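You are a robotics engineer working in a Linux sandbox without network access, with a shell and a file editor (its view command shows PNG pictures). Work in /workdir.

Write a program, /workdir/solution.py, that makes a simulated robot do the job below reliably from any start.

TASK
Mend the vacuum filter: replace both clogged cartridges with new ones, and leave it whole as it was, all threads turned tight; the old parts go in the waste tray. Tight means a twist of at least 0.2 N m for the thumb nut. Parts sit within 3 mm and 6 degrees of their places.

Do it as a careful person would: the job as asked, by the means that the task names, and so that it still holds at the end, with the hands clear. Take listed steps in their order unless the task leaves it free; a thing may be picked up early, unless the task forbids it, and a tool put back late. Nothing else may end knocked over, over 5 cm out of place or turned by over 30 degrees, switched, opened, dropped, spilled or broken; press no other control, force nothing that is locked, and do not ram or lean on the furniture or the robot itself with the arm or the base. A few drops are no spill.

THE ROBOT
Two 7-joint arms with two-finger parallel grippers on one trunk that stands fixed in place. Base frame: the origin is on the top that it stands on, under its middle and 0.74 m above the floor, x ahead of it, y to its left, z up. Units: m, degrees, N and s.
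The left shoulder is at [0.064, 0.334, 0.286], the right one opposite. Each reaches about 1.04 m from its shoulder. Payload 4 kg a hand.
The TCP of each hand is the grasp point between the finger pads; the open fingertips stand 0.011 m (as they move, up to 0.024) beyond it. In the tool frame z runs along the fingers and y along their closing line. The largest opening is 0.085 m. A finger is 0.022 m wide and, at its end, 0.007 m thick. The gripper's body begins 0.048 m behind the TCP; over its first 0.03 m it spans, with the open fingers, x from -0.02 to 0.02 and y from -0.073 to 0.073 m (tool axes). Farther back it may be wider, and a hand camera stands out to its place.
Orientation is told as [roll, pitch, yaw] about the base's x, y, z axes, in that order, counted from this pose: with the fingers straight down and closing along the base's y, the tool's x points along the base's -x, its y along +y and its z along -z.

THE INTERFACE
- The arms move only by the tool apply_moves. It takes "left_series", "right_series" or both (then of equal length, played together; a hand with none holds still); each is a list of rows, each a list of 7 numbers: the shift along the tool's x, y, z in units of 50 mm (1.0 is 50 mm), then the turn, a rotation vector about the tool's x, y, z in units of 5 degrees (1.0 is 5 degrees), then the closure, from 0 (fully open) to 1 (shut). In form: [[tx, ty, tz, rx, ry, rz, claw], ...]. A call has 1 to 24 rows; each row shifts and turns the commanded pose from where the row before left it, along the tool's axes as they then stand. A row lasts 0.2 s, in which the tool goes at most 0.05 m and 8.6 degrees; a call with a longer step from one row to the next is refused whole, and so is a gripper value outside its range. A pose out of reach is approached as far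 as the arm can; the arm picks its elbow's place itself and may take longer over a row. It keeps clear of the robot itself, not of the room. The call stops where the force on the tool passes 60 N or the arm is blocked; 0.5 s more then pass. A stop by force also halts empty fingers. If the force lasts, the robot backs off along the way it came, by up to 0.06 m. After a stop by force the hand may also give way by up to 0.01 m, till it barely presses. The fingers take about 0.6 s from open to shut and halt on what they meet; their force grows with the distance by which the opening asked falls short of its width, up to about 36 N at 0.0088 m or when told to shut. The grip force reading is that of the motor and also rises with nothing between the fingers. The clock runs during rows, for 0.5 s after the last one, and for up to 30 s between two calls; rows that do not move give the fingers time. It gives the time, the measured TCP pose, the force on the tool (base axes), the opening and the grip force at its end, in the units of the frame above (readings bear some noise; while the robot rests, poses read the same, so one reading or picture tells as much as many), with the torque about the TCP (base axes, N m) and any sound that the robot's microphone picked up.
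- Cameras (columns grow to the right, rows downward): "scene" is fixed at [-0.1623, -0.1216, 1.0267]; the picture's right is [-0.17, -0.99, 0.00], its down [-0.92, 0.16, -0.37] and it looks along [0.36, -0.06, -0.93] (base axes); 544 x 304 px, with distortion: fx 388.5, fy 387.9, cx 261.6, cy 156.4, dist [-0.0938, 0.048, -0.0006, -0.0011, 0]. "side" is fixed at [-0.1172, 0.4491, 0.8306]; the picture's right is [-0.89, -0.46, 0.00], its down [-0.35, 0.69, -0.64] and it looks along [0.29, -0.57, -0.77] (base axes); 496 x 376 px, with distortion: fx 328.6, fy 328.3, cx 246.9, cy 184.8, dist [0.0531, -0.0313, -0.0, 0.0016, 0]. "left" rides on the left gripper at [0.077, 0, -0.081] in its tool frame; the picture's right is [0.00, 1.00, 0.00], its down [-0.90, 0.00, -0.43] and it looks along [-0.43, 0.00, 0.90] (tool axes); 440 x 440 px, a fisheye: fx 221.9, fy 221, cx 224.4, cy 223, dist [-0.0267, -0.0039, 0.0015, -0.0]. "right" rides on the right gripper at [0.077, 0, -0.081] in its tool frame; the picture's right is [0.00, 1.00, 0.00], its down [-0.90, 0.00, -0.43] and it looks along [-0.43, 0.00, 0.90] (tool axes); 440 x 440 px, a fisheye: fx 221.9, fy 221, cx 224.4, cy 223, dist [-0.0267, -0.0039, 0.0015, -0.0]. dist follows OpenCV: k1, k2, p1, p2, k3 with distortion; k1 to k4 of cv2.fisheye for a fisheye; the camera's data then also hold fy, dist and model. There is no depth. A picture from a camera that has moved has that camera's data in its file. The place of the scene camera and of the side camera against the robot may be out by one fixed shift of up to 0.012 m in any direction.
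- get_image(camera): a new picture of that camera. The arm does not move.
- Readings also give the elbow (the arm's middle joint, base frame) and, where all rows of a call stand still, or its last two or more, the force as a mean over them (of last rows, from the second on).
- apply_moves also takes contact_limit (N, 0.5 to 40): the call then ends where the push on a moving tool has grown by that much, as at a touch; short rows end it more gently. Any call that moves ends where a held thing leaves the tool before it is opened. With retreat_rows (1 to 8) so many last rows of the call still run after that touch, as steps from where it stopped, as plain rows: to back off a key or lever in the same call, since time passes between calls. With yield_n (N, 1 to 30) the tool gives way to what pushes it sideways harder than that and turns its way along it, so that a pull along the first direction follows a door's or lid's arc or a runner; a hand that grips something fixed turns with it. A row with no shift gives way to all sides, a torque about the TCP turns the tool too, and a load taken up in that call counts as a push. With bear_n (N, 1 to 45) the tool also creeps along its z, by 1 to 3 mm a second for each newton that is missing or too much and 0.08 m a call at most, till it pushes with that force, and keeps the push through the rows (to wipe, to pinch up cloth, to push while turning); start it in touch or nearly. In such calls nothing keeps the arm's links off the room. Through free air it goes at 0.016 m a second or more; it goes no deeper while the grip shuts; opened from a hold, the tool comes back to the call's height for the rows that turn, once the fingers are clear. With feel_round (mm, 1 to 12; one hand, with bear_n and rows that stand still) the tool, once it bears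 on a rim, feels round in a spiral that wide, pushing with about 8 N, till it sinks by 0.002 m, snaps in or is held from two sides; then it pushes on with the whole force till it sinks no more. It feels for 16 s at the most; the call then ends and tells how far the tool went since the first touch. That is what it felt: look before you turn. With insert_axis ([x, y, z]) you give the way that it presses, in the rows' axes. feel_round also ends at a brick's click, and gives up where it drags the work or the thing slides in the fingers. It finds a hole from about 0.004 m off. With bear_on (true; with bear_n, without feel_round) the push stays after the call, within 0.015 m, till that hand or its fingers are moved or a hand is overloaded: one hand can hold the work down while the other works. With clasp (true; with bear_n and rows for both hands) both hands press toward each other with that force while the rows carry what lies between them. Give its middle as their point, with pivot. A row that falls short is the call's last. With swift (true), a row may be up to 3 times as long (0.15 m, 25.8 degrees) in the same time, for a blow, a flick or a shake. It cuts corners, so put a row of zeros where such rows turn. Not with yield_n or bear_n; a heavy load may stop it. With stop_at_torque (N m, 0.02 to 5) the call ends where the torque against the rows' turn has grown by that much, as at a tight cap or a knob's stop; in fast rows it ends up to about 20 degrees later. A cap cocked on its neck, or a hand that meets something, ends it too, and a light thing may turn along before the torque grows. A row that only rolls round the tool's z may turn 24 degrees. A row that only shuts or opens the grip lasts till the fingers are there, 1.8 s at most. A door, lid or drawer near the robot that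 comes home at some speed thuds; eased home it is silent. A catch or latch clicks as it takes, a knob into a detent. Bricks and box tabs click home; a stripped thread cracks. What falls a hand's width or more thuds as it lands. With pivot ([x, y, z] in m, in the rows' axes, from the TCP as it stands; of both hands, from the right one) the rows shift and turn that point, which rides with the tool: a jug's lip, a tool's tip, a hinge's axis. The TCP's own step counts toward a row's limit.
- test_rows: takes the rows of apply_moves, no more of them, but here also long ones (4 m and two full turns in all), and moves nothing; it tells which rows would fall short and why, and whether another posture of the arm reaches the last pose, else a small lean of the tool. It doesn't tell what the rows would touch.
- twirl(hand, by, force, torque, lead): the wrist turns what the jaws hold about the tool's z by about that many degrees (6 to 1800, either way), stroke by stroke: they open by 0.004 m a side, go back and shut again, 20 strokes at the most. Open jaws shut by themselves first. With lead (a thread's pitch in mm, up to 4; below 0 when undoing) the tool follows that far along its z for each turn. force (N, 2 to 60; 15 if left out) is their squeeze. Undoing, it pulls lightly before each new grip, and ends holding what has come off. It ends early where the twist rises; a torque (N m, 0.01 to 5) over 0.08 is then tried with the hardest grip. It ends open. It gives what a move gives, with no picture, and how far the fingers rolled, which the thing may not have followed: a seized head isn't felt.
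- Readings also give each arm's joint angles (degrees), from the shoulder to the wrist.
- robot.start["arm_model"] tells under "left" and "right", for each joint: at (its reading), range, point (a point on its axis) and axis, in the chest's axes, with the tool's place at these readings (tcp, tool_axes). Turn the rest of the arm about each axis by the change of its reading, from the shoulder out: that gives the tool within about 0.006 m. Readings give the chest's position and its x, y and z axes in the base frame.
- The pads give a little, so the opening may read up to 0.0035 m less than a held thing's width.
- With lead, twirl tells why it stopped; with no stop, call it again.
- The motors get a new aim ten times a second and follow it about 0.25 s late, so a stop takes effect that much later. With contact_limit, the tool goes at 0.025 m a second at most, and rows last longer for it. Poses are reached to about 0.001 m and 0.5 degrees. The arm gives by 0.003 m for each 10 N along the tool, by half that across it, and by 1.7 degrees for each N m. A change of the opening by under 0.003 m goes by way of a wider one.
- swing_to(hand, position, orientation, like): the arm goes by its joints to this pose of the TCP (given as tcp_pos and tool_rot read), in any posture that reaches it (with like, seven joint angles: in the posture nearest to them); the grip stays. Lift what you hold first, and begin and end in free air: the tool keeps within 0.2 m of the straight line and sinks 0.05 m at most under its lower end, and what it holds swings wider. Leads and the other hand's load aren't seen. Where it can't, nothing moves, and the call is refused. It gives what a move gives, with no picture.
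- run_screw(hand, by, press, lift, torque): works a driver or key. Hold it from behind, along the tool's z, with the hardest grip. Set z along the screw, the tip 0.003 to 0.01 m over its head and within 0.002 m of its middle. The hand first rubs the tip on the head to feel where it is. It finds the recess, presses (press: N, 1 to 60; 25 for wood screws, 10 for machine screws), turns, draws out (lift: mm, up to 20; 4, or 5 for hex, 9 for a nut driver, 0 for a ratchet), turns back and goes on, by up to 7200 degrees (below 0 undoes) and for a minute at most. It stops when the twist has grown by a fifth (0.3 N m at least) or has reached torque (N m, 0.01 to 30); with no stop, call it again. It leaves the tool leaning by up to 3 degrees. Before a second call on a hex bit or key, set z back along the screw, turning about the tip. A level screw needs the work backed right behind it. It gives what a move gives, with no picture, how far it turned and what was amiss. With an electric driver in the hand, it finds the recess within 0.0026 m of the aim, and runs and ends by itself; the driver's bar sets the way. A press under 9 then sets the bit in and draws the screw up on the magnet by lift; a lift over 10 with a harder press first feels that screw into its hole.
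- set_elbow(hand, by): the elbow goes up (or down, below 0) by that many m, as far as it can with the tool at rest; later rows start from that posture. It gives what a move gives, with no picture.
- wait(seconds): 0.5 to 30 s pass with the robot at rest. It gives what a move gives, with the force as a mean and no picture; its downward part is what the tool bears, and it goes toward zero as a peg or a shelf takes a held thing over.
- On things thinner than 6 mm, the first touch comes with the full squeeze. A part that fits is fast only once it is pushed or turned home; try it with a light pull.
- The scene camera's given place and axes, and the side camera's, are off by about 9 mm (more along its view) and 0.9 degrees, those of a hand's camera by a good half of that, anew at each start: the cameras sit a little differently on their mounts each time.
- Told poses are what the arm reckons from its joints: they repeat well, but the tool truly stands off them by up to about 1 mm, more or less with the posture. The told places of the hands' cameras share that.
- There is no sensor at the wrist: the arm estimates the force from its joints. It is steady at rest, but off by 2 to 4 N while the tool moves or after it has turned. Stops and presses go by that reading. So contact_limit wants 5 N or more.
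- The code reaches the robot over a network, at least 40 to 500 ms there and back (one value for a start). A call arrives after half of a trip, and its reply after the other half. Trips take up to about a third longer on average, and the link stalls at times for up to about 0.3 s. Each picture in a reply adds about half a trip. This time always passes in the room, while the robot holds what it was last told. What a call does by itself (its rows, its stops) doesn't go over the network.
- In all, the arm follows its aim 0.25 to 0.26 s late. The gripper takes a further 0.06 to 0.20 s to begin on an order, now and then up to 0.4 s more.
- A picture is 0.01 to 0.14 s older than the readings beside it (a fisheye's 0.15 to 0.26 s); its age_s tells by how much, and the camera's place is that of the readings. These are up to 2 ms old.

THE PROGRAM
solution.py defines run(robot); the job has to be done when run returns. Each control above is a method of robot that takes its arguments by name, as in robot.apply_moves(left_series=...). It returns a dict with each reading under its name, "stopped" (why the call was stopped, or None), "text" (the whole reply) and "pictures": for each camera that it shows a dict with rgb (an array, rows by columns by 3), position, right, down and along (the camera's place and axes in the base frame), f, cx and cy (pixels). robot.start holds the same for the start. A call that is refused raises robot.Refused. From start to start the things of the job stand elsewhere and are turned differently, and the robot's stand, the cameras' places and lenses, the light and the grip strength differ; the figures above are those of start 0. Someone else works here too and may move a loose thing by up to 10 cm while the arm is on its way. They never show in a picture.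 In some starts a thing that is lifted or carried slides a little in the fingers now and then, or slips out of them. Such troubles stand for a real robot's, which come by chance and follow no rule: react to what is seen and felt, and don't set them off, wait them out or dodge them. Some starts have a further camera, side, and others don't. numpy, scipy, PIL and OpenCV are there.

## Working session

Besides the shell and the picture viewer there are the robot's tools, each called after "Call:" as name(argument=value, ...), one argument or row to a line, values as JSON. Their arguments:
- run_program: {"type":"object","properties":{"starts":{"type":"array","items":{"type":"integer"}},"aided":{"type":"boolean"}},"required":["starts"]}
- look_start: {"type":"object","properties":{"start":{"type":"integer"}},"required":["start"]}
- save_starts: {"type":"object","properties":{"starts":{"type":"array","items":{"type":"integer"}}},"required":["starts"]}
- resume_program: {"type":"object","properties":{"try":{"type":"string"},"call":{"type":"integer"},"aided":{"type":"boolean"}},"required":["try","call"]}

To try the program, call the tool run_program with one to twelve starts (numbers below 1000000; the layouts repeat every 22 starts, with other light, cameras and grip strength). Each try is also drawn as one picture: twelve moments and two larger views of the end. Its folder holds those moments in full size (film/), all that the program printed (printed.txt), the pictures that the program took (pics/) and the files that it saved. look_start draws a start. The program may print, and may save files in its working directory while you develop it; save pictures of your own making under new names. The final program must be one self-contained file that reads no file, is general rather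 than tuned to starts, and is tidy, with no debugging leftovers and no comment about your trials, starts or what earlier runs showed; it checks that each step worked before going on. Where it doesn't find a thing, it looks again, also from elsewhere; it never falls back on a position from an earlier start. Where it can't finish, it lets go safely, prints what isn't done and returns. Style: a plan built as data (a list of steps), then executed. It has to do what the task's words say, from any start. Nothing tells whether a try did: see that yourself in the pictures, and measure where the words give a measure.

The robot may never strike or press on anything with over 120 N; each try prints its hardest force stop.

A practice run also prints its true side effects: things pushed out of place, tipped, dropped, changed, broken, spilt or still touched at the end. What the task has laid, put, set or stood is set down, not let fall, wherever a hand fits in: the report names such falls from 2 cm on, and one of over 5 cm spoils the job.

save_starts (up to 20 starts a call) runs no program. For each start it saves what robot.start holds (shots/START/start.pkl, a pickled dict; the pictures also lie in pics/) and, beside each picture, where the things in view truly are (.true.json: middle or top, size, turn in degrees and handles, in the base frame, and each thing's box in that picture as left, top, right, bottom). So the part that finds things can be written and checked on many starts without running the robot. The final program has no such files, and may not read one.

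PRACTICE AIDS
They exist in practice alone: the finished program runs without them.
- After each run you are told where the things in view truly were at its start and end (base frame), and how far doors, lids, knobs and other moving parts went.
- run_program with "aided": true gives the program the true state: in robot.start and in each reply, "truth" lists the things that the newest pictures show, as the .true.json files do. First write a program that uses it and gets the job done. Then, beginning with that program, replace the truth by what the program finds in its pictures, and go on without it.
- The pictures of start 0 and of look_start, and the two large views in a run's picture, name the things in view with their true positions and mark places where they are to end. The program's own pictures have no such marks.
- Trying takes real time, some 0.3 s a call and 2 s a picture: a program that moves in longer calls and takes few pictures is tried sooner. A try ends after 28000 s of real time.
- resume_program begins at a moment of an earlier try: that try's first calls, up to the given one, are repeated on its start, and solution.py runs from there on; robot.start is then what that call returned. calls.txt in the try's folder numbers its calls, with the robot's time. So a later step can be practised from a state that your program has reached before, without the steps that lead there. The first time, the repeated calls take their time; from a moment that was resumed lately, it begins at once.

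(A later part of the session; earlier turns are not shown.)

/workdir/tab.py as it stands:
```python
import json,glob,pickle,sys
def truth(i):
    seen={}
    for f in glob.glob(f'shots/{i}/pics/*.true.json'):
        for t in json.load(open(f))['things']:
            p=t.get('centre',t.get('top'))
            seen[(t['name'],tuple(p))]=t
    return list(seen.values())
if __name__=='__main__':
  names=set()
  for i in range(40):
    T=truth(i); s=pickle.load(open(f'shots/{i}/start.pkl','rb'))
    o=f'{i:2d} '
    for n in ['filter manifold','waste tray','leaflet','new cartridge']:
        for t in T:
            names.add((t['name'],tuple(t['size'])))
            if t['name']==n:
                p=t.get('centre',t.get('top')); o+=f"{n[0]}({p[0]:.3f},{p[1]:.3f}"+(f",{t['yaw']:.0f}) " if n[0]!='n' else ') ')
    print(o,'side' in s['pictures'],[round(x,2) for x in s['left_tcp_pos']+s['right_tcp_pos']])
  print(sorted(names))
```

```bash
cd /workdir; sed -i "s/tuple(t\['size'\])/tuple(t.get('size',[]))/" tab.py; python3 tab.py; python3 -c "
from tab import truth
for t in truth(1): print(t)
"
```

```text
 0 f(0.163,-0.109,-101) w(0.073,0.167,-62) l(0.353,-0.171,-92) n(-0.025,-0.242) n(0.023,-0.420)  True [0.38, 0.01, 0.37, 0.43, -0.48, 0.31]
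 1 f(0.194,0.024,-75) w(0.189,0.340,-82) w(0.189,0.340,-82) l(0.410,0.088,-92) n(0.020,-0.117) n(0.137,-0.267)  True [0.46, 0.43, 0.31, 0.38, 0.01, 0.37]
 2 f(0.149,0.131,-105) w(0.227,0.430,-107) w(0.227,0.430,-107) l(0.355,0.076,-94) n(-0.002,-0.093) n(0.156,-0.161)  True [0.43, 0.47, 0.35, 0.38, 0.03, 0.28]
 3 f(0.148,-0.016,-96) w(0.263,0.329,-99) w(0.263,0.329,-99) l(0.358,-0.023,-91) n(-0.001,-0.102) n(0.027,-0.186)  True [0.45, 0.31, 0.32, 0.37, -0.06, 0.31]
 4 f(0.168,-0.056,-84) w(0.252,0.198,-97) w(0.252,0.198,-97) l(0.399,-0.154,-90) n(0.025,-0.246) n(0.136,-0.418)  True [0.44, 0.14, 0.31, 0.41, -0.21, 0.38]
 5 f(0.178,0.102,-81) w(0.275,0.353,-112) w(0.275,0.353,-112) l(0.393,0.017,-88) n(0.158,-0.126) n(0.199,-0.201)  True [0.38, 0.5, 0.33, 0.38, 0.01, 0.3]
 6 f(0.163,-0.062,-63) w(0.202,0.180,-90) w(0.202,0.180,-90) l(0.400,-0.126,-85) n(-0.021,-0.257) n(0.175,-0.273)  True [0.44, 0.12, 0.28, 0.46, -0.28, 0.33]
 7 f(0.173,-0.049,-67) w(0.217,0.232,-84) w(0.217,0.232,-84) l(0.410,-0.049,-89) n(0.140,-0.270) n(0.155,-0.334)  True [0.43, 0.16, 0.29, 0.49, -0.23, 0.29]
 8 f(0.160,0.051,-110) w(0.225,0.345,-90) w(0.225,0.345,-90) l(0.413,0.105,-87) n(0.011,-0.117) n(0.013,-0.230)  True [0.33, 0.52, 0.39, 0.38, 0.01, 0.32]
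 9 f(0.163,0.016,-92) w(0.217,0.321,-99) l(0.417,0.045,-88) n(0.033,-0.148) n(0.077,-0.236)  True [0.44, 0.49, 0.38, 0.38, -0.02, 0.33]
10 f(0.169,-0.023,-92) w(0.314,0.303,-100) w(0.314,0.303,-100) l(0.355,-0.048,-96) n(0.019,-0.214) n(-0.005,-0.139)  True [0.4, 0.23, 0.34, 0.37, -0.07, 0.36]
11 f(0.194,0.139,-99) w(0.210,0.423,-72) w(0.210,0.423,-72) l(0.413,0.145,-92) n(0.168,-0.141) n(0.073,-0.224)  True [0.41, 0.48, 0.29, 0.37, 0.04, 0.29]
12 f(0.181,0.138,-99) w(0.224,0.423,-53) w(0.224,0.423,-53) l(0.415,0.082,-90) n(0.080,-0.079) n(0.191,-0.091)  True [0.41, 0.56, 0.35, 0.37, 0.05, 0.29]
13 f(0.172,0.088,-76) w(0.204,0.343,-96) w(0.204,0.343,-96) l(0.408,0.173,-87) n(0.039,-0.103) n(0.124,-0.145)  True [0.39, 0.44, 0.37, 0.37, 0.05, 0.35]
14 f(0.183,0.132,-64) w(0.210,0.426,-95) w(0.210,0.426,-95) l(0.407,0.235,-88) n(0.027,-0.101) n(0.117,-0.235)  True [0.42, 0.47, 0.39, 0.38, 0.02, 0.36]
15 f(0.193,0.012,-60) w(0.201,0.296,-77) w(0.201,0.296,-77) l(0.415,-0.008,-90) n(0.161,-0.248) n(0.029,-0.178)  True [0.49, 0.39, 0.32, 0.38, -0.03, 0.38]
16 f(0.189,-0.080,-68) w(0.189,0.202,-103) w(0.189,0.202,-103) l(0.398,-0.144,-91) n(0.014,-0.175) n(0.184,-0.368)  True [0.45, 0.1, 0.3, 0.48, -0.38, 0.33]
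17 f(0.162,-0.076,-92) w(0.312,0.187,-66) w(0.312,0.187,-66) l(0.379,-0.150,-98) n(-0.009,-0.180) n(0.157,-0.349)  True [0.45, 0.08, 0.34, 0.38, -0.26, 0.38]
18 f(0.175,0.089,-80) w(0.268,0.417,-87) w(0.268,0.417,-87) l(0.416,0.065,-90) n(0.181,-0.142) n(-0.014,-0.109)  True [0.36, 0.46, 0.38, 0.37, 0.07, 0.38]
19 f(0.180,0.136,-116) w(0.228,0.427,-77) w(0.228,0.427,-77) l(0.412,0.086,-88) n(0.148,-0.109) n(0.056,-0.169)  True [0.46, 0.48, 0.36, 0.38, 0.02, 0.32]
20 f(0.146,-0.093,-85) w(0.126,0.165,-111) w(0.126,0.165,-111) l(0.324,-0.170,-89) n(-0.056,-0.219) n(-0.064,-0.303)  True [0.37, 0.04, 0.31, 0.44, -0.37, 0.32]
21 f(0.164,0.101,-98) w(0.237,0.389,-122) w(0.237,0.389,-122) l(0.411,0.055,-88) n(0.161,-0.107) n(0.060,-0.096)  True [0.44, 0.55, 0.34, 0.45, 0.08, 0.3]
22 f(0.163,-0.109,-101) w(0.073,0.167,-62) l(0.353,-0.171,-92) n(-0.025,-0.242) n(0.023,-0.420)  True [0.38, 0.01, 0.38, 0.4, -0.48, 0.33]
23 f(0.194,0.024,-75) w(0.189,0.340,-82) w(0.189,0.340,-82) l(0.410,0.088,-92) n(0.020,-0.117) n(0.137,-0.267)  True [0.41, 0.43, 0.33, 0.38, -0.01, 0.33]
24 f(0.149,0.131,-105) w(0.227,0.430,-107) w(0.227,0.430,-107) l(0.355,0.076,-94) n(-0.002,-0.093) n(0.156,-0.161)  True [0.42, 0.53, 0.35, 0.38, 0.01, 0.33]
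25 f(0.148,-0.016,-96) w(0.263,0.329,-99) w(0.263,0.329,-99) l(0.358,-0.023,-91) n(-0.001,-0.102) n(0.027,-0.186)  True [0.38, 0.26, 0.39, 0.37, -0.08, 0.39]
26 f(0.168,-0.056,-84) w(0.252,0.198,-97) w(0.252,0.198,-97) l(0.399,-0.154,-90) n(0.025,-0.246) n(0.136,-0.418)  True [0.43, 0.17, 0.33, 0.39, -0.24, 0.38]
27 f(0.178,0.102,-81) w(0.275,0.353,-112) w(0.275,0.353,-112) l(0.393,0.017,-88) n(0.158,-0.126) n(0.199,-0.201)  True [0.37, 0.46, 0.36, 0.37, 0.07, 0.26]
28 f(0.163,-0.062,-63) w(0.202,0.180,-90) w(0.202,0.180,-90) l(0.400,-0.126,-85) n(-0.021,-0.257) n(0.175,-0.273)  True [0.36, 0.1, 0.38, 0.48, -0.33, 0.29]
29 f(0.173,-0.049,-67) w(0.217,0.232,-84) w(0.217,0.232,-84) l(0.410,-0.049,-89) n(0.140,-0.270) n(0.155,-0.334)  True [0.42, 0.19, 0.29, 0.42, -0.18, 0.3]
30 f(0.160,0.051,-110) w(0.225,0.345,-90) w(0.225,0.345,-90) l(0.413,0.105,-87) n(0.010,-0.117) n(0.013,-0.230)  True [0.38, 0.5, 0.38, 0.38, 0.02, 0.36]
31 f(0.163,0.016,-92) w(0.217,0.321,-99) w(0.217,0.321,-99) l(0.417,0.045,-88) n(0.033,-0.148) n(0.077,-0.236)  True [0.36, 0.29, 0.37, 0.38, -0.01, 0.32]
32 f(0.169,-0.023,-92) w(0.314,0.303,-100) w(0.314,0.303,-100) l(0.355,-0.048,-96) n(0.019,-0.214) n(-0.005,-0.139)  True [0.37, 0.27, 0.38, 0.44, -0.14, 0.29]
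33 f(0.194,0.139,-99) w(0.210,0.423,-72) w(0.210,0.423,-72) l(0.413,0.145,-92) n(0.168,-0.141) n(0.073,-0.224)  True [0.44, 0.51, 0.32, 0.37, 0.04, 0.3]
34 f(0.181,0.138,-99) w(0.224,0.423,-53) w(0.224,0.423,-53) l(0.415,0.082,-90) n(0.080,-0.079) n(0.191,-0.091)  True [0.41, 0.47, 0.32, 0.37, 0.04, 0.32]
35 f(0.172,0.088,-76) w(0.204,0.343,-96) l(0.408,0.173,-87) n(0.039,-0.103) n(0.124,-0.145)  True [0.43, 0.62, 0.31, 0.38, 0.02, 0.31]
36 f(0.183,0.132,-64) w(0.210,0.426,-95) w(0.210,0.426,-95) l(0.407,0.235,-88) n(0.027,-0.101) n(0.117,-0.235)  True [0.45, 0.5, 0.29, 0.37, 0.05, 0.29]
37 f(0.193,0.012,-60) w(0.201,0.296,-77) w(0.201,0.296,-77) l(0.415,-0.008,-90) n(0.161,-0.248) n(0.029,-0.178)  True [0.49, 0.45, 0.28, 0.46, -0.04, 0.36]
38 f(0.189,-0.080,-68) w(0.189,0.202,-103) l(0.398,-0.144,-91) n(0.014,-0.175) n(0.184,-0.368)  True [0.46, 0.06, 0.39, 0.47, -0.28, 0.33]
39 f(0.162,-0.076,-92) w(0.312,0.187,-66) w(0.312,0.187,-66) l(0.379,-0.150,-98) n(-0.009,-0.180) n(0.157,-0.349)  True [0.44, 0.13, 0.35, 0.37, -0.28, 0.35]
[('clogged cartridge', (0.038, 0.038, 0.056)), ('door lever', ()), ('filter bowl', (0.056, 0.056, 0.068)), ('filter manifold', (0.264, 0.09, 0.116)), ('filter yoke', (0.216, 0.028, 0.012)), ('leaflet', (0.42, 0.193, 0.265)), ('new cartridge', (0.038, 0.038, 0.056)), ('thumb nut', (0.027, 0.027, 0.018)), ('waste tray', (0.144, 0.104)), ('waste tray', (0.16, 0.12, 0.03))]
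{'name': 'filter manifold', 'centre': [0.194, 0.024, 0.058], 'size': [0.264, 0.09, 0.116], 'yaw': -75.0, 'tilt': 0, 'foot_top_z': [0.0, 0.116], 'box': [-4, 14, 105, 124]}
{'name': 'new cartridge', 'centre': [0.02, -0.117, 0.028], 'size': [0.038, 0.038, 0.056], 'yaw': -103.0, 'tilt': 0, 'foot_top_z': [0.0, 0.056]}
{'name': 'filter bowl', 'centre': [0.183, 0.064, 0.064], 'size': [0.056, 0.056, 0.068], 'yaw': -75.0, 'tilt': 0, 'foot_top_z': [0.03, 0.098], 'box': [12, 32, 73, 92]}
{'name': 'new cartridge', 'centre': [0.137, -0.267, 0.028], 'size': [0.038, 0.038, 0.056], 'yaw': -70.0, 'tilt': 0, 'foot_top_z': [0.0, 0.056]}
{'name': 'filter bowl', 'centre': [0.205, -0.017, 0.064], 'size': [0.056, 0.056, 0.068], 'yaw': -75.0, 'tilt': 0, 'foot_top_z': [0.03, 0.098], 'box': [2, 53, 46, 106]}
{'name': 'filter yoke', 'centre': [0.194, 0.024, 0.104], 'size': [0.216, 0.028, 0.012], 'yaw': -75.0, 'tilt': 0, 'foot_top_z': [0.098, 0.11], 'box': [15, 20, 66, 76]}
{'name': 'thumb nut', 'centre': [0.169, 0.114, 0.119], 'size': [0.027, 0.027, 0.018], 'yaw': -75.0, 'tilt': 0, 'foot_top_z': [0.11, 0.128], 'box': [27, 26, 54, 52]}
{'name': 'thumb nut', 'centre': [0.218, -0.067, 0.119], 'size': [0.027, 0.027, 0.018], 'yaw': -75.0, 'tilt': 0, 'foot_top_z': [0.11, 0.128]}
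{'name': 'clogged cartridge', 'centre': [0.183, 0.064, 0.063], 'size': [0.038, 0.038, 0.056], 'yaw': -75.0, 'tilt': 0, 'foot_top_z': [0.035, 0.091], 'box': [17, 36, 66, 85]}
{'name': 'clogged cartridge', 'centre': [0.205, -0.017, 0.063], 'size': [0.038, 0.038, 0.056], 'yaw': -75.0, 'tilt': 0, 'foot_top_z': [0.035, 0.091], 'box': [4, 58, 41, 101]}
{'name': 'waste tray', 'top': [0.189, 0.34, 0.004], 'size': [0.144, 0.104], 'yaw': -82.0}
{'name': 'leaflet', 'centre': [0.41, 0.088, 0.133], 'size': [0.42, 0.193, 0.265], 'yaw': -92.0, 'tilt': 0, 'foot_top_z': [0.0, 0.265], 'box': [-18, 83, 164, 250]}
{'name': 'door lever', 'centre': [0.464, 0.761, 0.281], 'handles': [[0.386, 0.792, 0.282]], 'moves': 'turns', 'axis': [-1.0, 0.0, 0.0], 'pivot': [0.444, 0.722, 0.28], 'now': -0.0, 'shut_open': [0.0, 40.0], 'box': [464, 208, 467, 216]}
{'name': 'waste tray', 'centre': [0.189, 0.34, 0.015], 'size': [0.16, 0.12, 0.03], 'yaw': -82.0, 'tilt': 0, 'foot_top_z': [0.0, 0.03], 'box': [104, -7, 223, 73]}
```

```bash
cd /workdir; mkdir -p dev; cat > dev/base.py <<'E'
import numpy as np, cv2, pickle, time
from scipy.spatial.transform import Rotation as Rot
R0=np.diag([-1.,1,-1])
def rpy(r,p,y): return Rot.from_euler('xyz',[r,p,y],degrees=True).as_matrix()@R0
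def to_rpy(R): return Rot.from_matrix(R@R0).as_euler('xyz',degrees=True)
class B:
    def __init__(s,robot):
        s.r=robot; s.last=robot.start; s.claw={'left':0.,'right':0.}; s.n=0
    def pose(s,h): return np.array(s.last[h+'_tcp_pos']),rpy(*s.last[h+'_tool_rot'])
    def up(s,r):
        s.last={**s.last,**r}; return r
    def st(s,h,tag=''):
        l=s.last; print(tag,'t',l['t'],l[h+'_tcp_pos'],l[h+'_tool_rot'],'F',l[h+'_force'],'T',l[h+'_ft_torque'],'o',l[h+'_opening'],l[h+'_grasp_force'],l.get('stopped'),l.get('sound'))
    def move(s,h,p=None,R=None,claw=None,step=0.04,astep=8,hold=0,**kw):
        p0,Ra=s.pose(h)
        p=p0 if p is None else np.array(p,float); R=Ra if R is None else R
        if claw is not None: s.claw[h]=claw
        rv=Rot.from_matrix(Ra.T@R).as_rotvec()
        n=int(max(1,np.ceil(np.linalg.norm(p-p0)/step),np.ceil(np.degrees(np.linalg.norm(rv))/astep)))
        rows=[]
        for i in range(n):
            Ri=Ra@Rot.from_rotvec(rv*i/n).as_matrix()
            rows.append([*(Ri.T@(p-p0)/n/0.05),*(np.degrees(rv)/n/5),s.claw[h]])
        rows+=[[0]*6+[s.claw[h]]]*hold
        for i in range(0,len(rows),24):
            r=s.up(s.r.apply_moves(**{h+'_series':[[float(x) for x in w] for w in rows[i:i+24]]},**kw))
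            if r['stopped']: print('STOP',r['stopped']); break
        return r
    def swing(s,h,p,R,**kw):
        return s.up(s.r.swing_to(hand=h,position=[float(x) for x in p],orientation=[float(x) for x in to_rpy(R)],**kw))
    def shot(s,c,name=None):
        r=s.r.get_image(camera=c); s.up(r); pic=r['pictures'][c]
        if name: pickle.dump({'pic':pic,'st':{k:v for k,v in s.last.items() if k!='pictures'}},open(name+'.pkl','wb'))
        return pic
CAM=np.array([0.077,0,-0.081]); ALONG=np.array([-0.43,0,0.903])
def view(target,R,d): return np.array(target)-d*(R@ALONG)-R@CAM
E
cat > dev/e1.py <<'E'
def run(robot):
    b=B(robot)
    print(robot.start.get('truth'))
    h='right'
    L=np.array([0.41,0.088,0.133]); up=np.array([0.58,0,0.81])
    R=rpy(0,-15,0)
    r=b.move(h,[0.25,0.0,0.35],R); print(r['text']); print(r.keys(), r['pictures'].keys())
    k=0
    for v in (0.075,-0.04):
        for y in (0.14,0.0,-0.14):
            b.move(h,view(L+up*v+[0,y,0],R,0.165),R); b.st(h); b.shot(h,f'leaf{k}'); k+=1
    b.move(h,[0.2,0.024,0.26],rpy(0,0,15)); b.shot(h,'f0')
    b.move(h,[0.23,0.034,0.17],rpy(0,0,15)); b.shot(h,'f1')
    b.move(h,[0.169,0.114,0.16],rpy(0,0,15)); b.shot(h,'f2')
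    r=robot.get_image(camera='scene'); print(r['text']); print(r.keys())
    r=robot.test_rows(right_series=[[0,-8,0,0,0,0,0]]); print(r)
E
cat dev/base.py dev/e1.py > solution.py
```

```text
(no output)
```

Call:
run_program(
  starts=[1],
  aided=true,
)

```text
start 1: the program ran to its end; ended at 22 s after 21 calls; force stops 0; side effects: none; picture: runs/003_start1/film.png
truly, at the start (base frame, m): filter manifold middle [0.194, 0.024, 0.058], turned -75.0 degrees; new cartridge middle [0.02, -0.117, 0.028], turned -103.0 degrees; filter bowl middle [0.183, 0.064, 0.064], turned -75.0 degrees; new cartridge middle [0.137, -0.267, 0.028], turned -70.0 degrees; filter bowl middle [0.205, -0.017, 0.064], turned -75.0 degrees; filter yoke middle [0.194, 0.024, 0.104], turned -75.0 degrees; thumb nut middle [0.169, 0.114, 0.119], turned -75.0 degrees; thumb nut middle [0.218, -0.067, 0.119], turned -75.0 degrees; clogged cartridge middle [0.183, 0.064, 0.063], turned -75.0 degrees; clogged cartridge middle [0.205, -0.017, 0.063], turned -75.0 degrees; waste tray top [0.189, 0.34, 0.004], turned -82.0 degrees; leaflet middle [0.41, 0.088, 0.133], turned -92.0 degrees; door lever middle [0.464, 0.761, 0.281], turned to -0.0 degrees (shut 0.0, open 40.0); waste tray middle [0.189, 0.34, 0.015], turned -82.0 degrees
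truly, at the end (base frame, m): filter manifold middle [0.194, 0.024, 0.058], turned -75.0 degrees; new cartridge middle [0.02, -0.117, 0.028], turned -103.0 degrees; filter bowl middle [0.183, 0.064, 0.064], turned -75.0 degrees; new cartridge middle [0.137, -0.267, 0.028], turned -70.0 degrees; filter bowl middle [0.205, -0.017, 0.064], turned -75.0 degrees; filter yoke middle [0.194, 0.024, 0.104], turned -75.0 degrees; thumb nut middle [0.169, 0.114, 0.119], turned -75.0 degrees; thumb nut middle [0.218, -0.067, 0.119], turned -75.0 degrees; clogged cartridge middle [0.183, 0.064, 0.063], turned -75.0 degrees; clogged cartridge middle [0.205, -0.017, 0.063], turned -75.0 degrees; waste tray top [0.189, 0.34, 0.004], turned -82.0 degrees; leaflet middle [0.414, 0.086, 0.133], turned -92.0 degrees; waste tray middle [0.189, 0.34, 0.015], turned -82.0 degrees; door lever middle [0.464, 0.761, 0.281], turned to -0.0 degrees (shut 0.0, open 40.0)
truly, parts that move: door lever turns from 0 (shut) to 40 (open) degrees: -0 at the start, -0 to -0 on the way, -0 at the end
4.8, -0.1] F [2.7, 0.9, -1.6] T [-0.23, 0.21, -0.06] o 0.0852 0.0 None None
 t 13.7 [0.375, 0.0889, 0.167] [0.0, -14.8, -0.1] F [2.9, -0.2, -1.8] T [0.03, 0.22, 0.2] o 0.0852 0.1 None None
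 t 15.3 [0.3755, -0.0521, 0.1691] [0.4, -15.4, 0.0] F [2.4, -0.9, -1.6] T [-0.02, 0.38, 0.12] o 0.0852 0.1 None None
taken
dict_keys(['stopped', 'text', 'taken', 'truth', 'pictures'])
{'stopped': None, 'text': 'every row is in reach', 'every row is in reach': '', 'truth': [{'name': 'filter manifold', 'centre': [0.194, 0.024, 0.058], 'size': [0.264, 0.09, 0.116], 'yaw': -75.0, 'tilt': 0, 'foot_top_z': [0.0, 0.116]}, {'name': 'new cartridge', 'centre': [0.02, -0.117, 0.028], 'size': [0.038, 0.038, 0.056], 'yaw': -103.0, 'tilt': 0, 'foot_top_z': [0.0, 0.056]}, {'name': 'filter bowl', 'centre': [0.183, 0.064, 0.064], 'size': [0.056, 0.056, 0.068], 'yaw': -75.0, 'tilt': 0, 'foot_top_z': [0.03, 0.098]}, {'name': 'new cartridge', 'centre': [0.137, -0.267, 0.028], 'size': [0.038, 0.038, 0.056], 'yaw': -70.0, 'tilt': 0, 'foot_top_z': [0.0, 0.056]}, {'name': 'filter bowl', 'centre': [0.205, -0.017, 0.064], 'size': [0.056, 0.056, 0.068], 'yaw': -75.0, 'tilt': 0, 'foot_top_z': [0.03, 0.098]}, {'name': 'filter yoke', 'centre': [0.194, 0.024, 0.104], 'size': [0.216, 0.028, 0.012], 'yaw': -75.0, 'tilt': 0, 'foot_top_z': [0.098, 0.11]}, {'name': 'thumb nut', 'centre': [0.169, 0.114, 0.119], 'size': [0.027, 0.027, 0.018], 'yaw': -75.0, 'tilt': 0, 'foot_top_z': [0.11, 0.128]}, {'name': 'thumb nut', 'centre': [0.218, -0.067, 0.119], 'size': [0.027, 0.027, 0.018], 'yaw': -75.0, 'tilt': 0, 'foot_top_z': [0.11, 0.128]}, {'name': 'clogged cartridge', 'centre': [0.183, 0.064, 0.063], 'size': [0.038, 0.038, 0.056], 'yaw': -75.0, 'tilt': 0, 'foot_top_z': [0.035, 0.091]}, {'name': 'clogged cartridge', 'centre': [0.205, -0.017, 0.063], 'size': [0.038, 0.038, 0.056], 'yaw': -75.0, 'tilt': 0, 'foot_top_z': [0.035, 0.091]}, {'name': 'waste tray', 'top': [0.189, 0.34, 0.004], 'size': [0.144, 0.104], 'yaw':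 -82.0}, {'name': 'leaflet', 'centre': [0.414, 0.086, 0.133], 'size': [0.42, 0.193, 0.265], 'yaw': -92.0, 'tilt': 0, 'foot_top_z': [0.0, 0.265]}, {'name': 'waste tray', 'centre': [0.189, 0.34, 0.015], 'size': [0.16, 0.12, 0.03], 'yaw': -82.0, 'tilt': 0, 'foot_top_z': [0.0, 0.03]}, {'name': 'door lever', 'centre': [0.464, 0.761, 0.281], 'handles': [[0.386, 0.792, 0.282]], 'moves': 'turns', 'axis': [-1.0, 0.0, 0.0], 'pivot': [0.444, 0.722, 0.28], 'now': -0.0, 'shut_open': [0.0, 40.0]}], 'pictures': {}}
```

```bash
cd /workdir/runs/003_start1; ls . pics; cut -c1-300 printed.txt | sed -n 2,30p; cat calls.txt | cut -c1-150 | head -30; cd /workdir; cat > dev/vw.py <<'E'
import cv2,numpy as np,pickle,sys
def load(f):
    if f.endswith('.pkl'): return pickle.load(open(f,'rb'))['pic']['rgb'][...,::-1].copy()
    return cv2.imread(f)
def wb(im):
    x=im.astype(float); m=x.sum(2)>30
    return np.clip(x/np.percentile(x[m],97,axis=0),0,1).__pow__(0.7).__mul__(255).astype(np.uint8)
def sheet(ims,out,cols=3,sc=1):
    ims=[cv2.resize(i,None,fx=sc,fy=sc,interpolation=cv2.INTER_CUBIC) for i in ims]
    H=max(i.shape[0] for i in ims); W=max(i.shape[1] for i in ims)
    ims=[cv2.copyMakeBorder(i,0,H-i.shape[0],0,W-i.shape[1],0) for i in ims]
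    while len(ims)%cols: ims.append(np.zeros_like(ims[0]))
    cv2.imwrite(out,np.vstack([np.hstack(ims[j:j+cols]) for j in range(0,len(ims),cols)]))
E
python3 -c "
import sys; sys.path.insert(0,'dev')
from vw import *
sheet([load(f'runs/003_start1/leaf{k}.pkl')[::-1,::-1][90:] for k in range(6)],'v/a.png',3,1.45)
sheet([load(f'runs/003_start1/f{k}.pkl')[::-1,::-1][60:] for k in range(3)],'v/b.png',3,1.5)
"
```

```text
.:
calls.txt
f0.pkl
f1.pkl
f2.pkl
film
film.png
leaf0.pkl
leaf1.pkl
leaf2.pkl
leaf3.pkl
leaf4.pkl
leaf5.pkl
pics
printed.txt
solution.py

pics:
000_left.json
000_left.png
000_right.json
000_right.png
000_scene.json
000_scene.png
000_side.json
000_side.png
003_right.json
003_right.png
006_right.json
006_right.png
008_right.json
008_right.png
010_right.json
010_right.png
013_right.json
013_right.png
015_right.json
015_right.png
018_right.json
018_right.png
020_right.json
020_right.png
022_right.json
022_right.png
023_scene.json
023_scene.png
t: 1.6
left_tcp_pos: [0.4634, 0.4267, 0.3124]
left_tool_rot: [0.0, 0.0, 0.0]
left_force: [1.1, 0.9, 0.5]
left_ft_torque: [-0.2, 0.1, 0.0]
left_opening: 0.0852
left_grasp_force: 0.1
left_joint angles: [25.5, 19.5, 54.9, 89.3, -16.1, 79.6, -149.3]
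left_elbow: [0.195, 0.2749, 0.6809]
right_tcp_pos: [0.2505, -0.0004, 0.3498]
right_tool_rot: [0.2, -15.0, -0.2]
right_force: [3.6, -0.7, -1.3]
right_ft_torque: [0.04, 0.52, 0.0]
right_opening: 0.0852
right_grasp_force: 0.0
right_joint angles: [64.4, 5.4, -7.6, 94.9, 15.4, 75.4, 104.5]
right_elbow: [0.082, -0.2972, 0.7049]
right joints allow a turn about the tool's z of: [280.0, -70.0]
chest position: [0.0, -0.0001, 0.2857]
chest axes: [[1.0, 0.0, 0.0], [0.0, 1.0, 0.0], [0.0, 0.0, 1.0]]
dict_keys(['stopped', 'text', 't', 'left_tcp_pos', 'left_tool_rot', 'left_force', 'left_ft_torque', 'left_opening', 'left_grasp_force', 'left_joint angles', 'left_elbow', 'right_tcp_pos', 'right_tool_rot', 'right_force', 'right_ft_torque', 'right_opening', 'right_grasp_force', 'right_joint angles', 
 t 4.0 [0.4404, 0.2288, 0.2597] [-0.3, -15.0, 0.3] F [1.8, -1.3, -3.8] T [0.01, 0.11, 0.05] o 0.0852 0.1 None None
 t 6.4 [0.4421, 0.0888, 0.2611] [0.0, -15.2, -0.1] F [1.0, -1.9, -2.3] T [0.02, 0.02, 0.25] o 0.0852 0.1 None None
 t 8.0 [0.4408, -0.0525, 0.2607] [0.1, -15.0, -0.1] F [1.8, 0.1, 0.0] T [-0.23, 0.25, 0.12] o 0.0852 0.1 None None
 t 11.3 [0.3749, 0.2274, 0.1686] [0.0, -14.8, -0.1] F [2.7, 0.9, -1.6] T [-0.23, 0.21, -0.06] o 0.0852 0.0 None None
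 t 13.7 [0.375, 0.0889, 0.167] [0.0, -14.8, -0.1] F [2.9, -0.2, -1.8] T [0.03, 0.22, 0.2] o 0.0852 0.1 None None
 t 15.3 [0.3755, -0.0521, 0.1691] [0.4, -15.4, 0.0] F [2.4, -0.9, -1.6] T [-0.02, 0.38, 0.12] o 0.0852 0.1 None None
taken
dict_keys(['stopped', 'text', 'taken', 'truth', 'pictures'])
1 1.6 s apply_moves
2 4.0 s apply_moves
3 4.1 s get_image
4 6.4 s apply_moves
5 6.5 s get_image
6 8.0 s apply_moves
7 8.2 s get_image
8 11.3 s apply_moves
9 11.4 s get_image
10 13.7 s apply_moves
11 13.8 s get_image
12 15.3 s apply_moves
13 15.5 s get_image
14 18.2 s apply_moves
15 18.3 s get_image
16 20.4 s apply_moves
17 20.5 s get_image
18 21.9 s apply_moves
19 22.0 s get_image
20 22.2 s get_image
21 22.4 s test_rows
```

View /workdir/v/a.png

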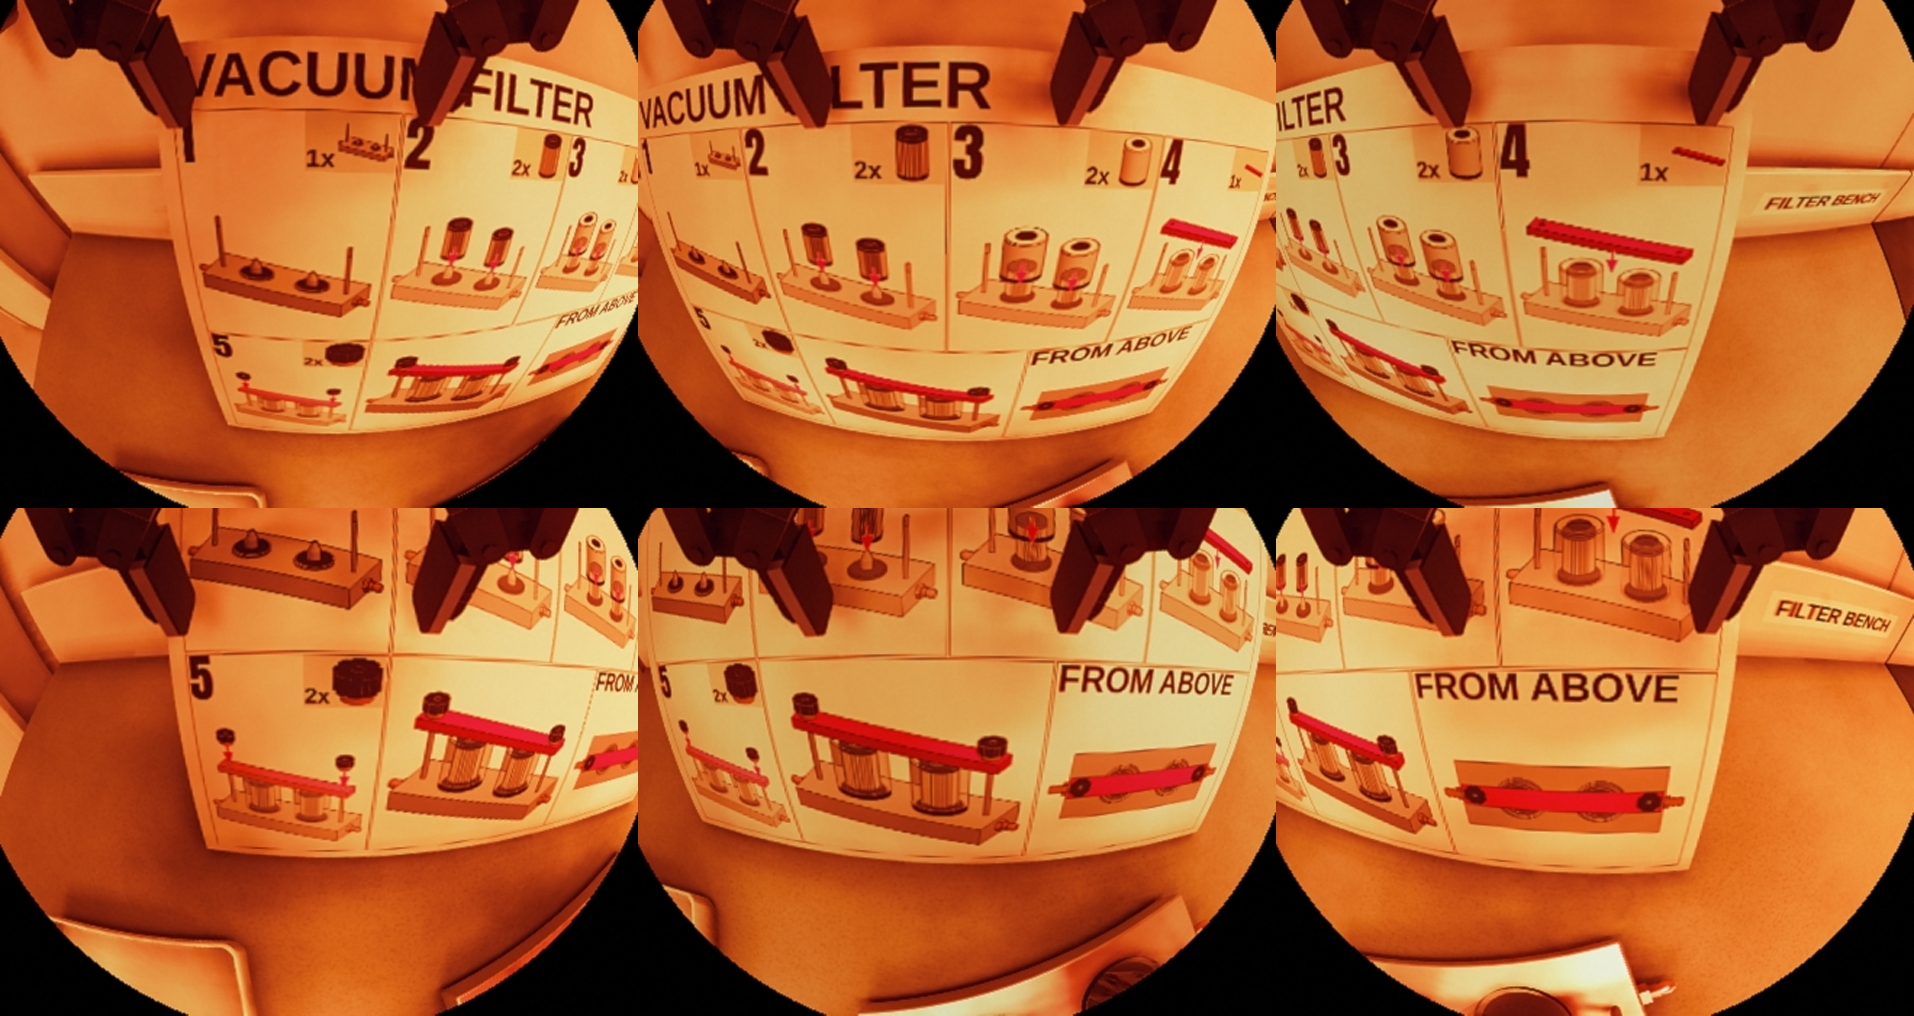

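View /workdir/v/b.png

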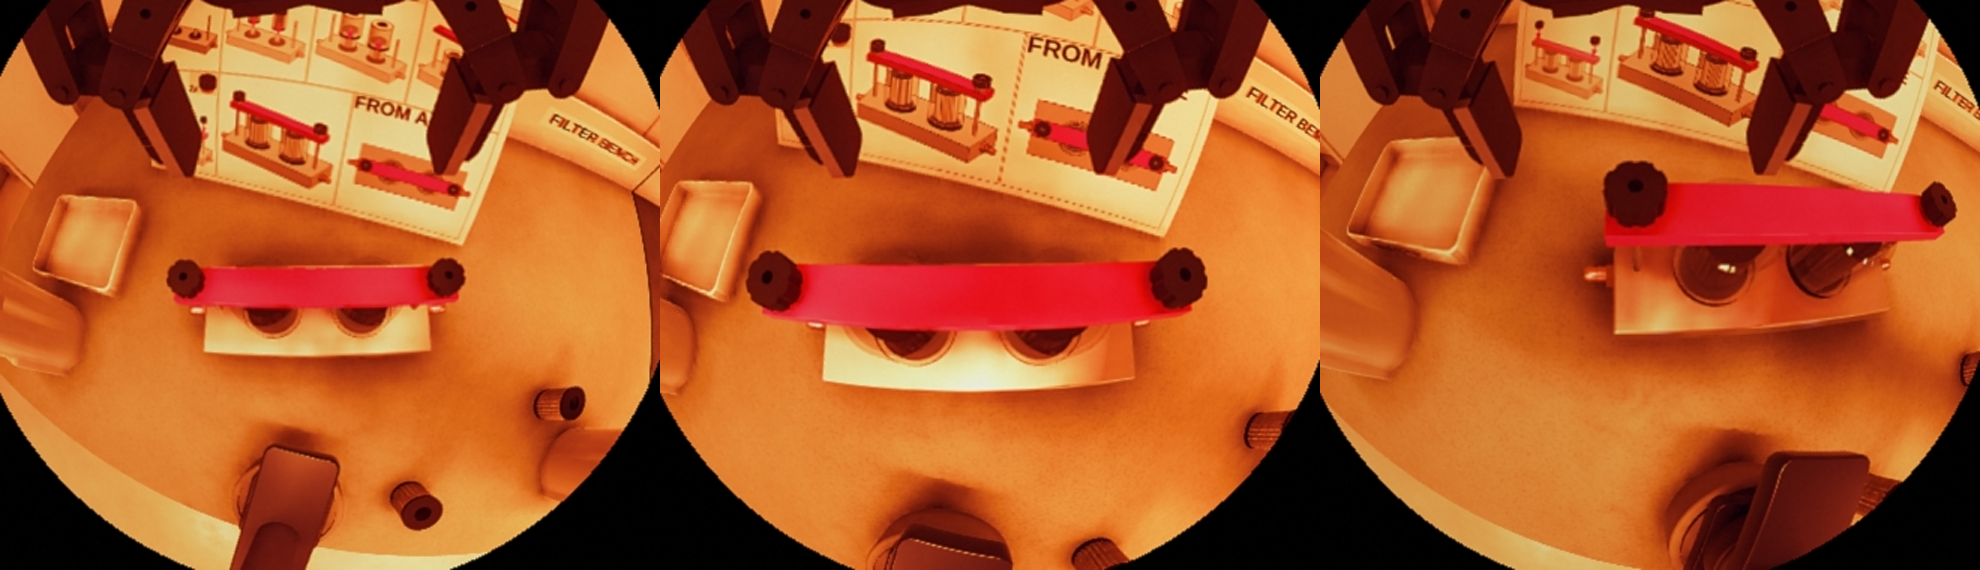

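View /workdir/runs/003_start1/film.png

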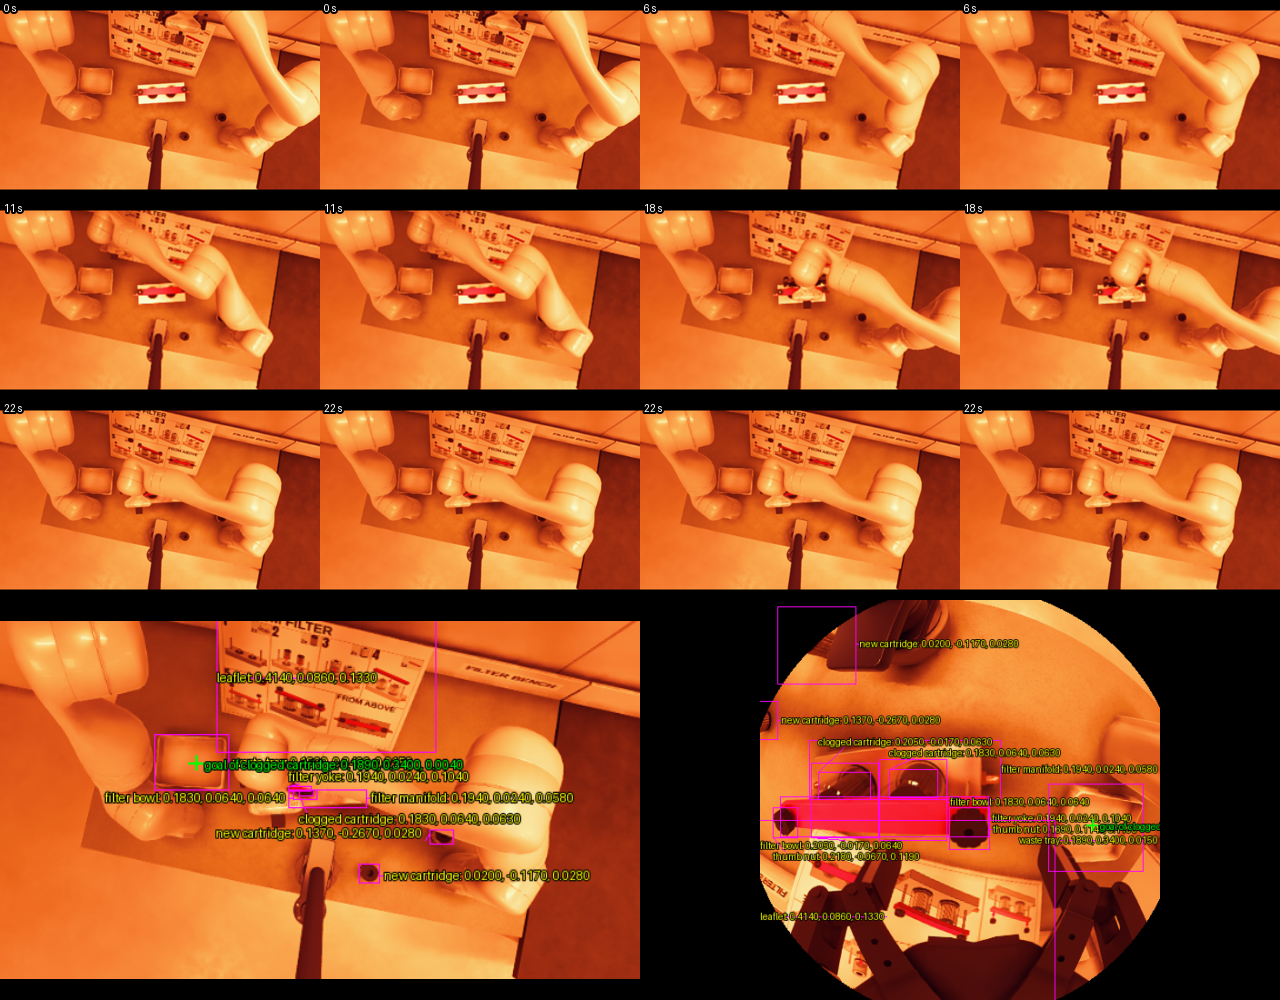

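```bash
cd /workdir; cat > dev/e2.py <<'E'
def tr(r,names=None):
    return [(t['name'],t.get('centre'),t.get('yaw'),t.get('tilt')) for t in r.get('truth',[]) if names is None or any(n in t['name'] for n in names)]
def extra(r):
    return [l for l in r['text'].split('\n') if not l.startswith(('left_','right_','chest'))]
def run(robot):
    b=B(robot); h='right'
    R=rpy(0,0,15)
    N=np.array([0.1694,0.1145])
    b.move(h,[*N,0.2],R,claw=0.45)
    b.move(h,[*N,0.16],R); b.shot(h,'n0')
    b.move(h,[*N,0.137],R,step=0.01); b.move(h,[*N,0.137],R,hold=2); b.st(h,'down'); b.shot(h,'n1')
    b.move(h,claw=1.0); b.st(h,'grip'); b.shot(h,'n2')
    for i in range(8):
        r=b.up(robot.twirl(hand=h,by=-360,lead=-1.5,force=30)); b.st(h,'tw'); print(extra(r)); 
        r2=robot.get_image(camera=h); print(tr(r2,['nut','manif']))
        if r[h+'_opening']<0.029: break
    b.shot(h,'n3')
    p,Rn=b.pose(h)
    b.move(h,p+[0,0,0.03],step=0.01); b.st(h,'lift'); b.shot(h,'n4'); print(tr(b.last,['nut']))
E
cat dev/base.py dev/e2.py > solution.py
```

```text
(no output)
```

Call:
run_program(
  starts=[1],
  aided=true,
)

```text
start 1: the program ran to its end; ended at 224 s after 23 calls; force stops 0; side effects: twin nut is still touched; picture: runs/004_start1/film.png
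truly, at the start (base frame, m): filter manifold middle [0.194, 0.024, 0.058], turned -75.0 degrees; new cartridge middle [0.02, -0.117, 0.028], turned -103.0 degrees; filter bowl middle [0.183, 0.064, 0.064], turned -75.0 degrees; new cartridge middle [0.137, -0.267, 0.028], turned -70.0 degrees; filter bowl middle [0.205, -0.017, 0.064], turned -75.0 degrees; filter yoke middle [0.194, 0.024, 0.104], turned -75.0 degrees; thumb nut middle [0.169, 0.114, 0.119], turned -75.0 degrees; thumb nut middle [0.218, -0.067, 0.119], turned -75.0 degrees; clogged cartridge middle [0.183, 0.064, 0.063], turned -75.0 degrees; clogged cartridge middle [0.205, -0.017, 0.063], turned -75.0 degrees; waste tray top [0.189, 0.34, 0.004], turned -82.0 degrees; leaflet middle [0.41, 0.088, 0.133], turned -92.0 degrees; door lever middle [0.464, 0.761, 0.281], turned to -0.0 degrees (shut 0.0, open 40.0); waste tray middle [0.189, 0.34, 0.015], turned -82.0 degrees
truly, at the end (base frame, m): filter manifold middle [0.194, 0.024, 0.058], turned -75.0 degrees; new cartridge middle [0.02, -0.117, 0.028], turned -103.0 degrees; filter bowl middle [0.183, 0.064, 0.064], turned -75.0 degrees; new cartridge middle [0.137, -0.267, 0.028], turned -70.0 degrees; filter bowl middle [0.204, -0.017, 0.064], turned -75.0 degrees; filter yoke middle [0.193, 0.023, 0.104], turned -75.0 degrees; thumb nut middle [0.168, 0.115, 0.16], turned -164.0 degrees; thumb nut middle [0.218, -0.067, 0.119], turned -75.0 degrees; clogged cartridge middle [0.183, 0.064, 0.063], turned -75.0 degrees; clogged cartridge middle [0.204, -0.017, 0.063], turned -75.0 degrees; waste tray top [0.189, 0.34, 0.004], turned -82.0 degrees; leaflet middle [0.41, 0.088, 0.133], turned -92.0 degrees; waste tray middle [0.189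, 0.34, 0.015], turned -82.0 degrees; door lever middle [0.464, 0.761, 0.281], turned to -0.0 degrees (shut 0.0, open 40.0)
truly, parts that move: door lever turns from 0 (shut) to 40 (open) degrees: -0 at the start, -0 to -0 on the way, -0 at the end
down t 5.8 [0.1696, 0.1144, 0.1368] [0.0, 0.0, 15.4] F [2.7, 0.1, -2.1] T [-0.29, 0.45, 0.11] o 0.0472 0.0 None None
grip t 7.3 [0.1696, 0.1143, 0.1368] [0.0, 0.0, 15.4] F [2.3, -0.1, -1.5] T [-0.23, 0.47, 0.15] o 0.0268 40.1 None None
tw t 45.1 [0.1694, 0.1142, 0.1382] [0.2, 0.2, 15.5] F [3.0, 0.8, -2.9] T [-0.33, 0.44, 0.03] o 0.0404 0.0 None None
['t: 45.1', 'fingers rolled: -360.0', 'strokes: 4']
[('filter manifold', [0.194, 0.024, 0.058], -75.0, 0), ('thumb nut', [0.169, 0.114, 0.12], -75.0, 0), ('thumb nut', [0.218, -0.067, 0.119], -75.0, 0)]
tw t 83.2 [0.1692, 0.1142, 0.1397] [-0.1, 0.2, 15.4] F [2.3, 0.3, -1.9] T [-0.12, 0.43, 0.03] o 0.0408 0.1 None None
['t: 83.2', 'fingers rolled: -360.0', 'strokes: 4']
[('filter manifold', [0.194, 0.024, 0.058], -75.0, 0), ('thumb nut', [0.169, 0.114, 0.121], -75.0, 0), ('thumb nut', [0.218, -0.067, 0.119], -75.0, 0)]
tw t 122.5 [0.1698, 0.1146, 0.1414] [-0.6, 0.4, 15.5] F [2.8, 2.6, -3.7] T [-0.54, 0.45, 0.05] o 0.0408 0.1 None None
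['t: 122.5', 'fingers rolled: -360.0', 'strokes: 4']
[('filter manifold', [0.194, 0.024, 0.058], -75.0, 0), ('thumb nut', [0.169, 0.114, 0.122], -75.0, 0), ('thumb nut', [0.218, -0.067, 0.119], -75.0, 0)]
tw t 160.7 [0.1696, 0.1149, 0.1433] [-1.3, 0.6, 15.6] F [1.6, 0.9, -2.7] T [-0.27, 0.32, -0.04] o 0.0408 0.0 None None
['t: 160.7', 'fingers rolled: -360.0', 'strokes: 4']
[('filter manifold', [0.194, 0.024, 0.058], -75.0, 0), ('thumb nut', [0.169, 0.114, 0.123], -75.0, 0), ('thumb nut', [0.218, -0.067, 0.119], -75.0, 0)]
tw t 200.2 [0.1696, 0.1147, 0.145] [-1.1, 0.4, 15.8] F [0.0, 1.2, -2.5] T [-0.42, 0.1, 0.04] o 0.0408 0.1 None None
['t: 200.2', 'fingers rolled: -360.0', 'strokes: 4']
[('filter manifold', [0.194, 0.024, 0.058], -75.0, 0), ('thumb nut', [0.169, 0.114, 0.124], -74.0, 0), ('thumb nut', [0.218, -0.067, 0.119], -75.0, 0)]
tw t 221.9 [0.1691, 0.1149, 0.1509] [-0.2, 1.2, 105.8] F [3.6, 5.7, -3.7] T [-1.15, 0.48, -0.06] o 0.0268 39.8 it has come off its thread and is still held None
['t: 221.9', 'fingers rolled: -270.0', 'strokes: 3', 'stopped: it has come off its thread and is still held']
[('filter manifold', [0.194, 0.024, 0.058], -75.0, 0), ('thumb nut', [0.169, 0.114, 0.13], -164.0, 1), ('thumb nut', [0.218, -0.067, 0.119], -75.0, 0)]
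lift t 223.6 [0.1685, 0.1152, 0.1815] [-0.2, 1.1, 105.8] F [2.5, 5.2, -2.0] T [-0.98, 0.46, -0.02] o 0.0268 40.0 None None
[('thumb nut', [0.168, 0.115, 0.16], -164.0, 1), ('thumb nut', [0.218, -0.067, 0.119], -75.0, 0)]
```

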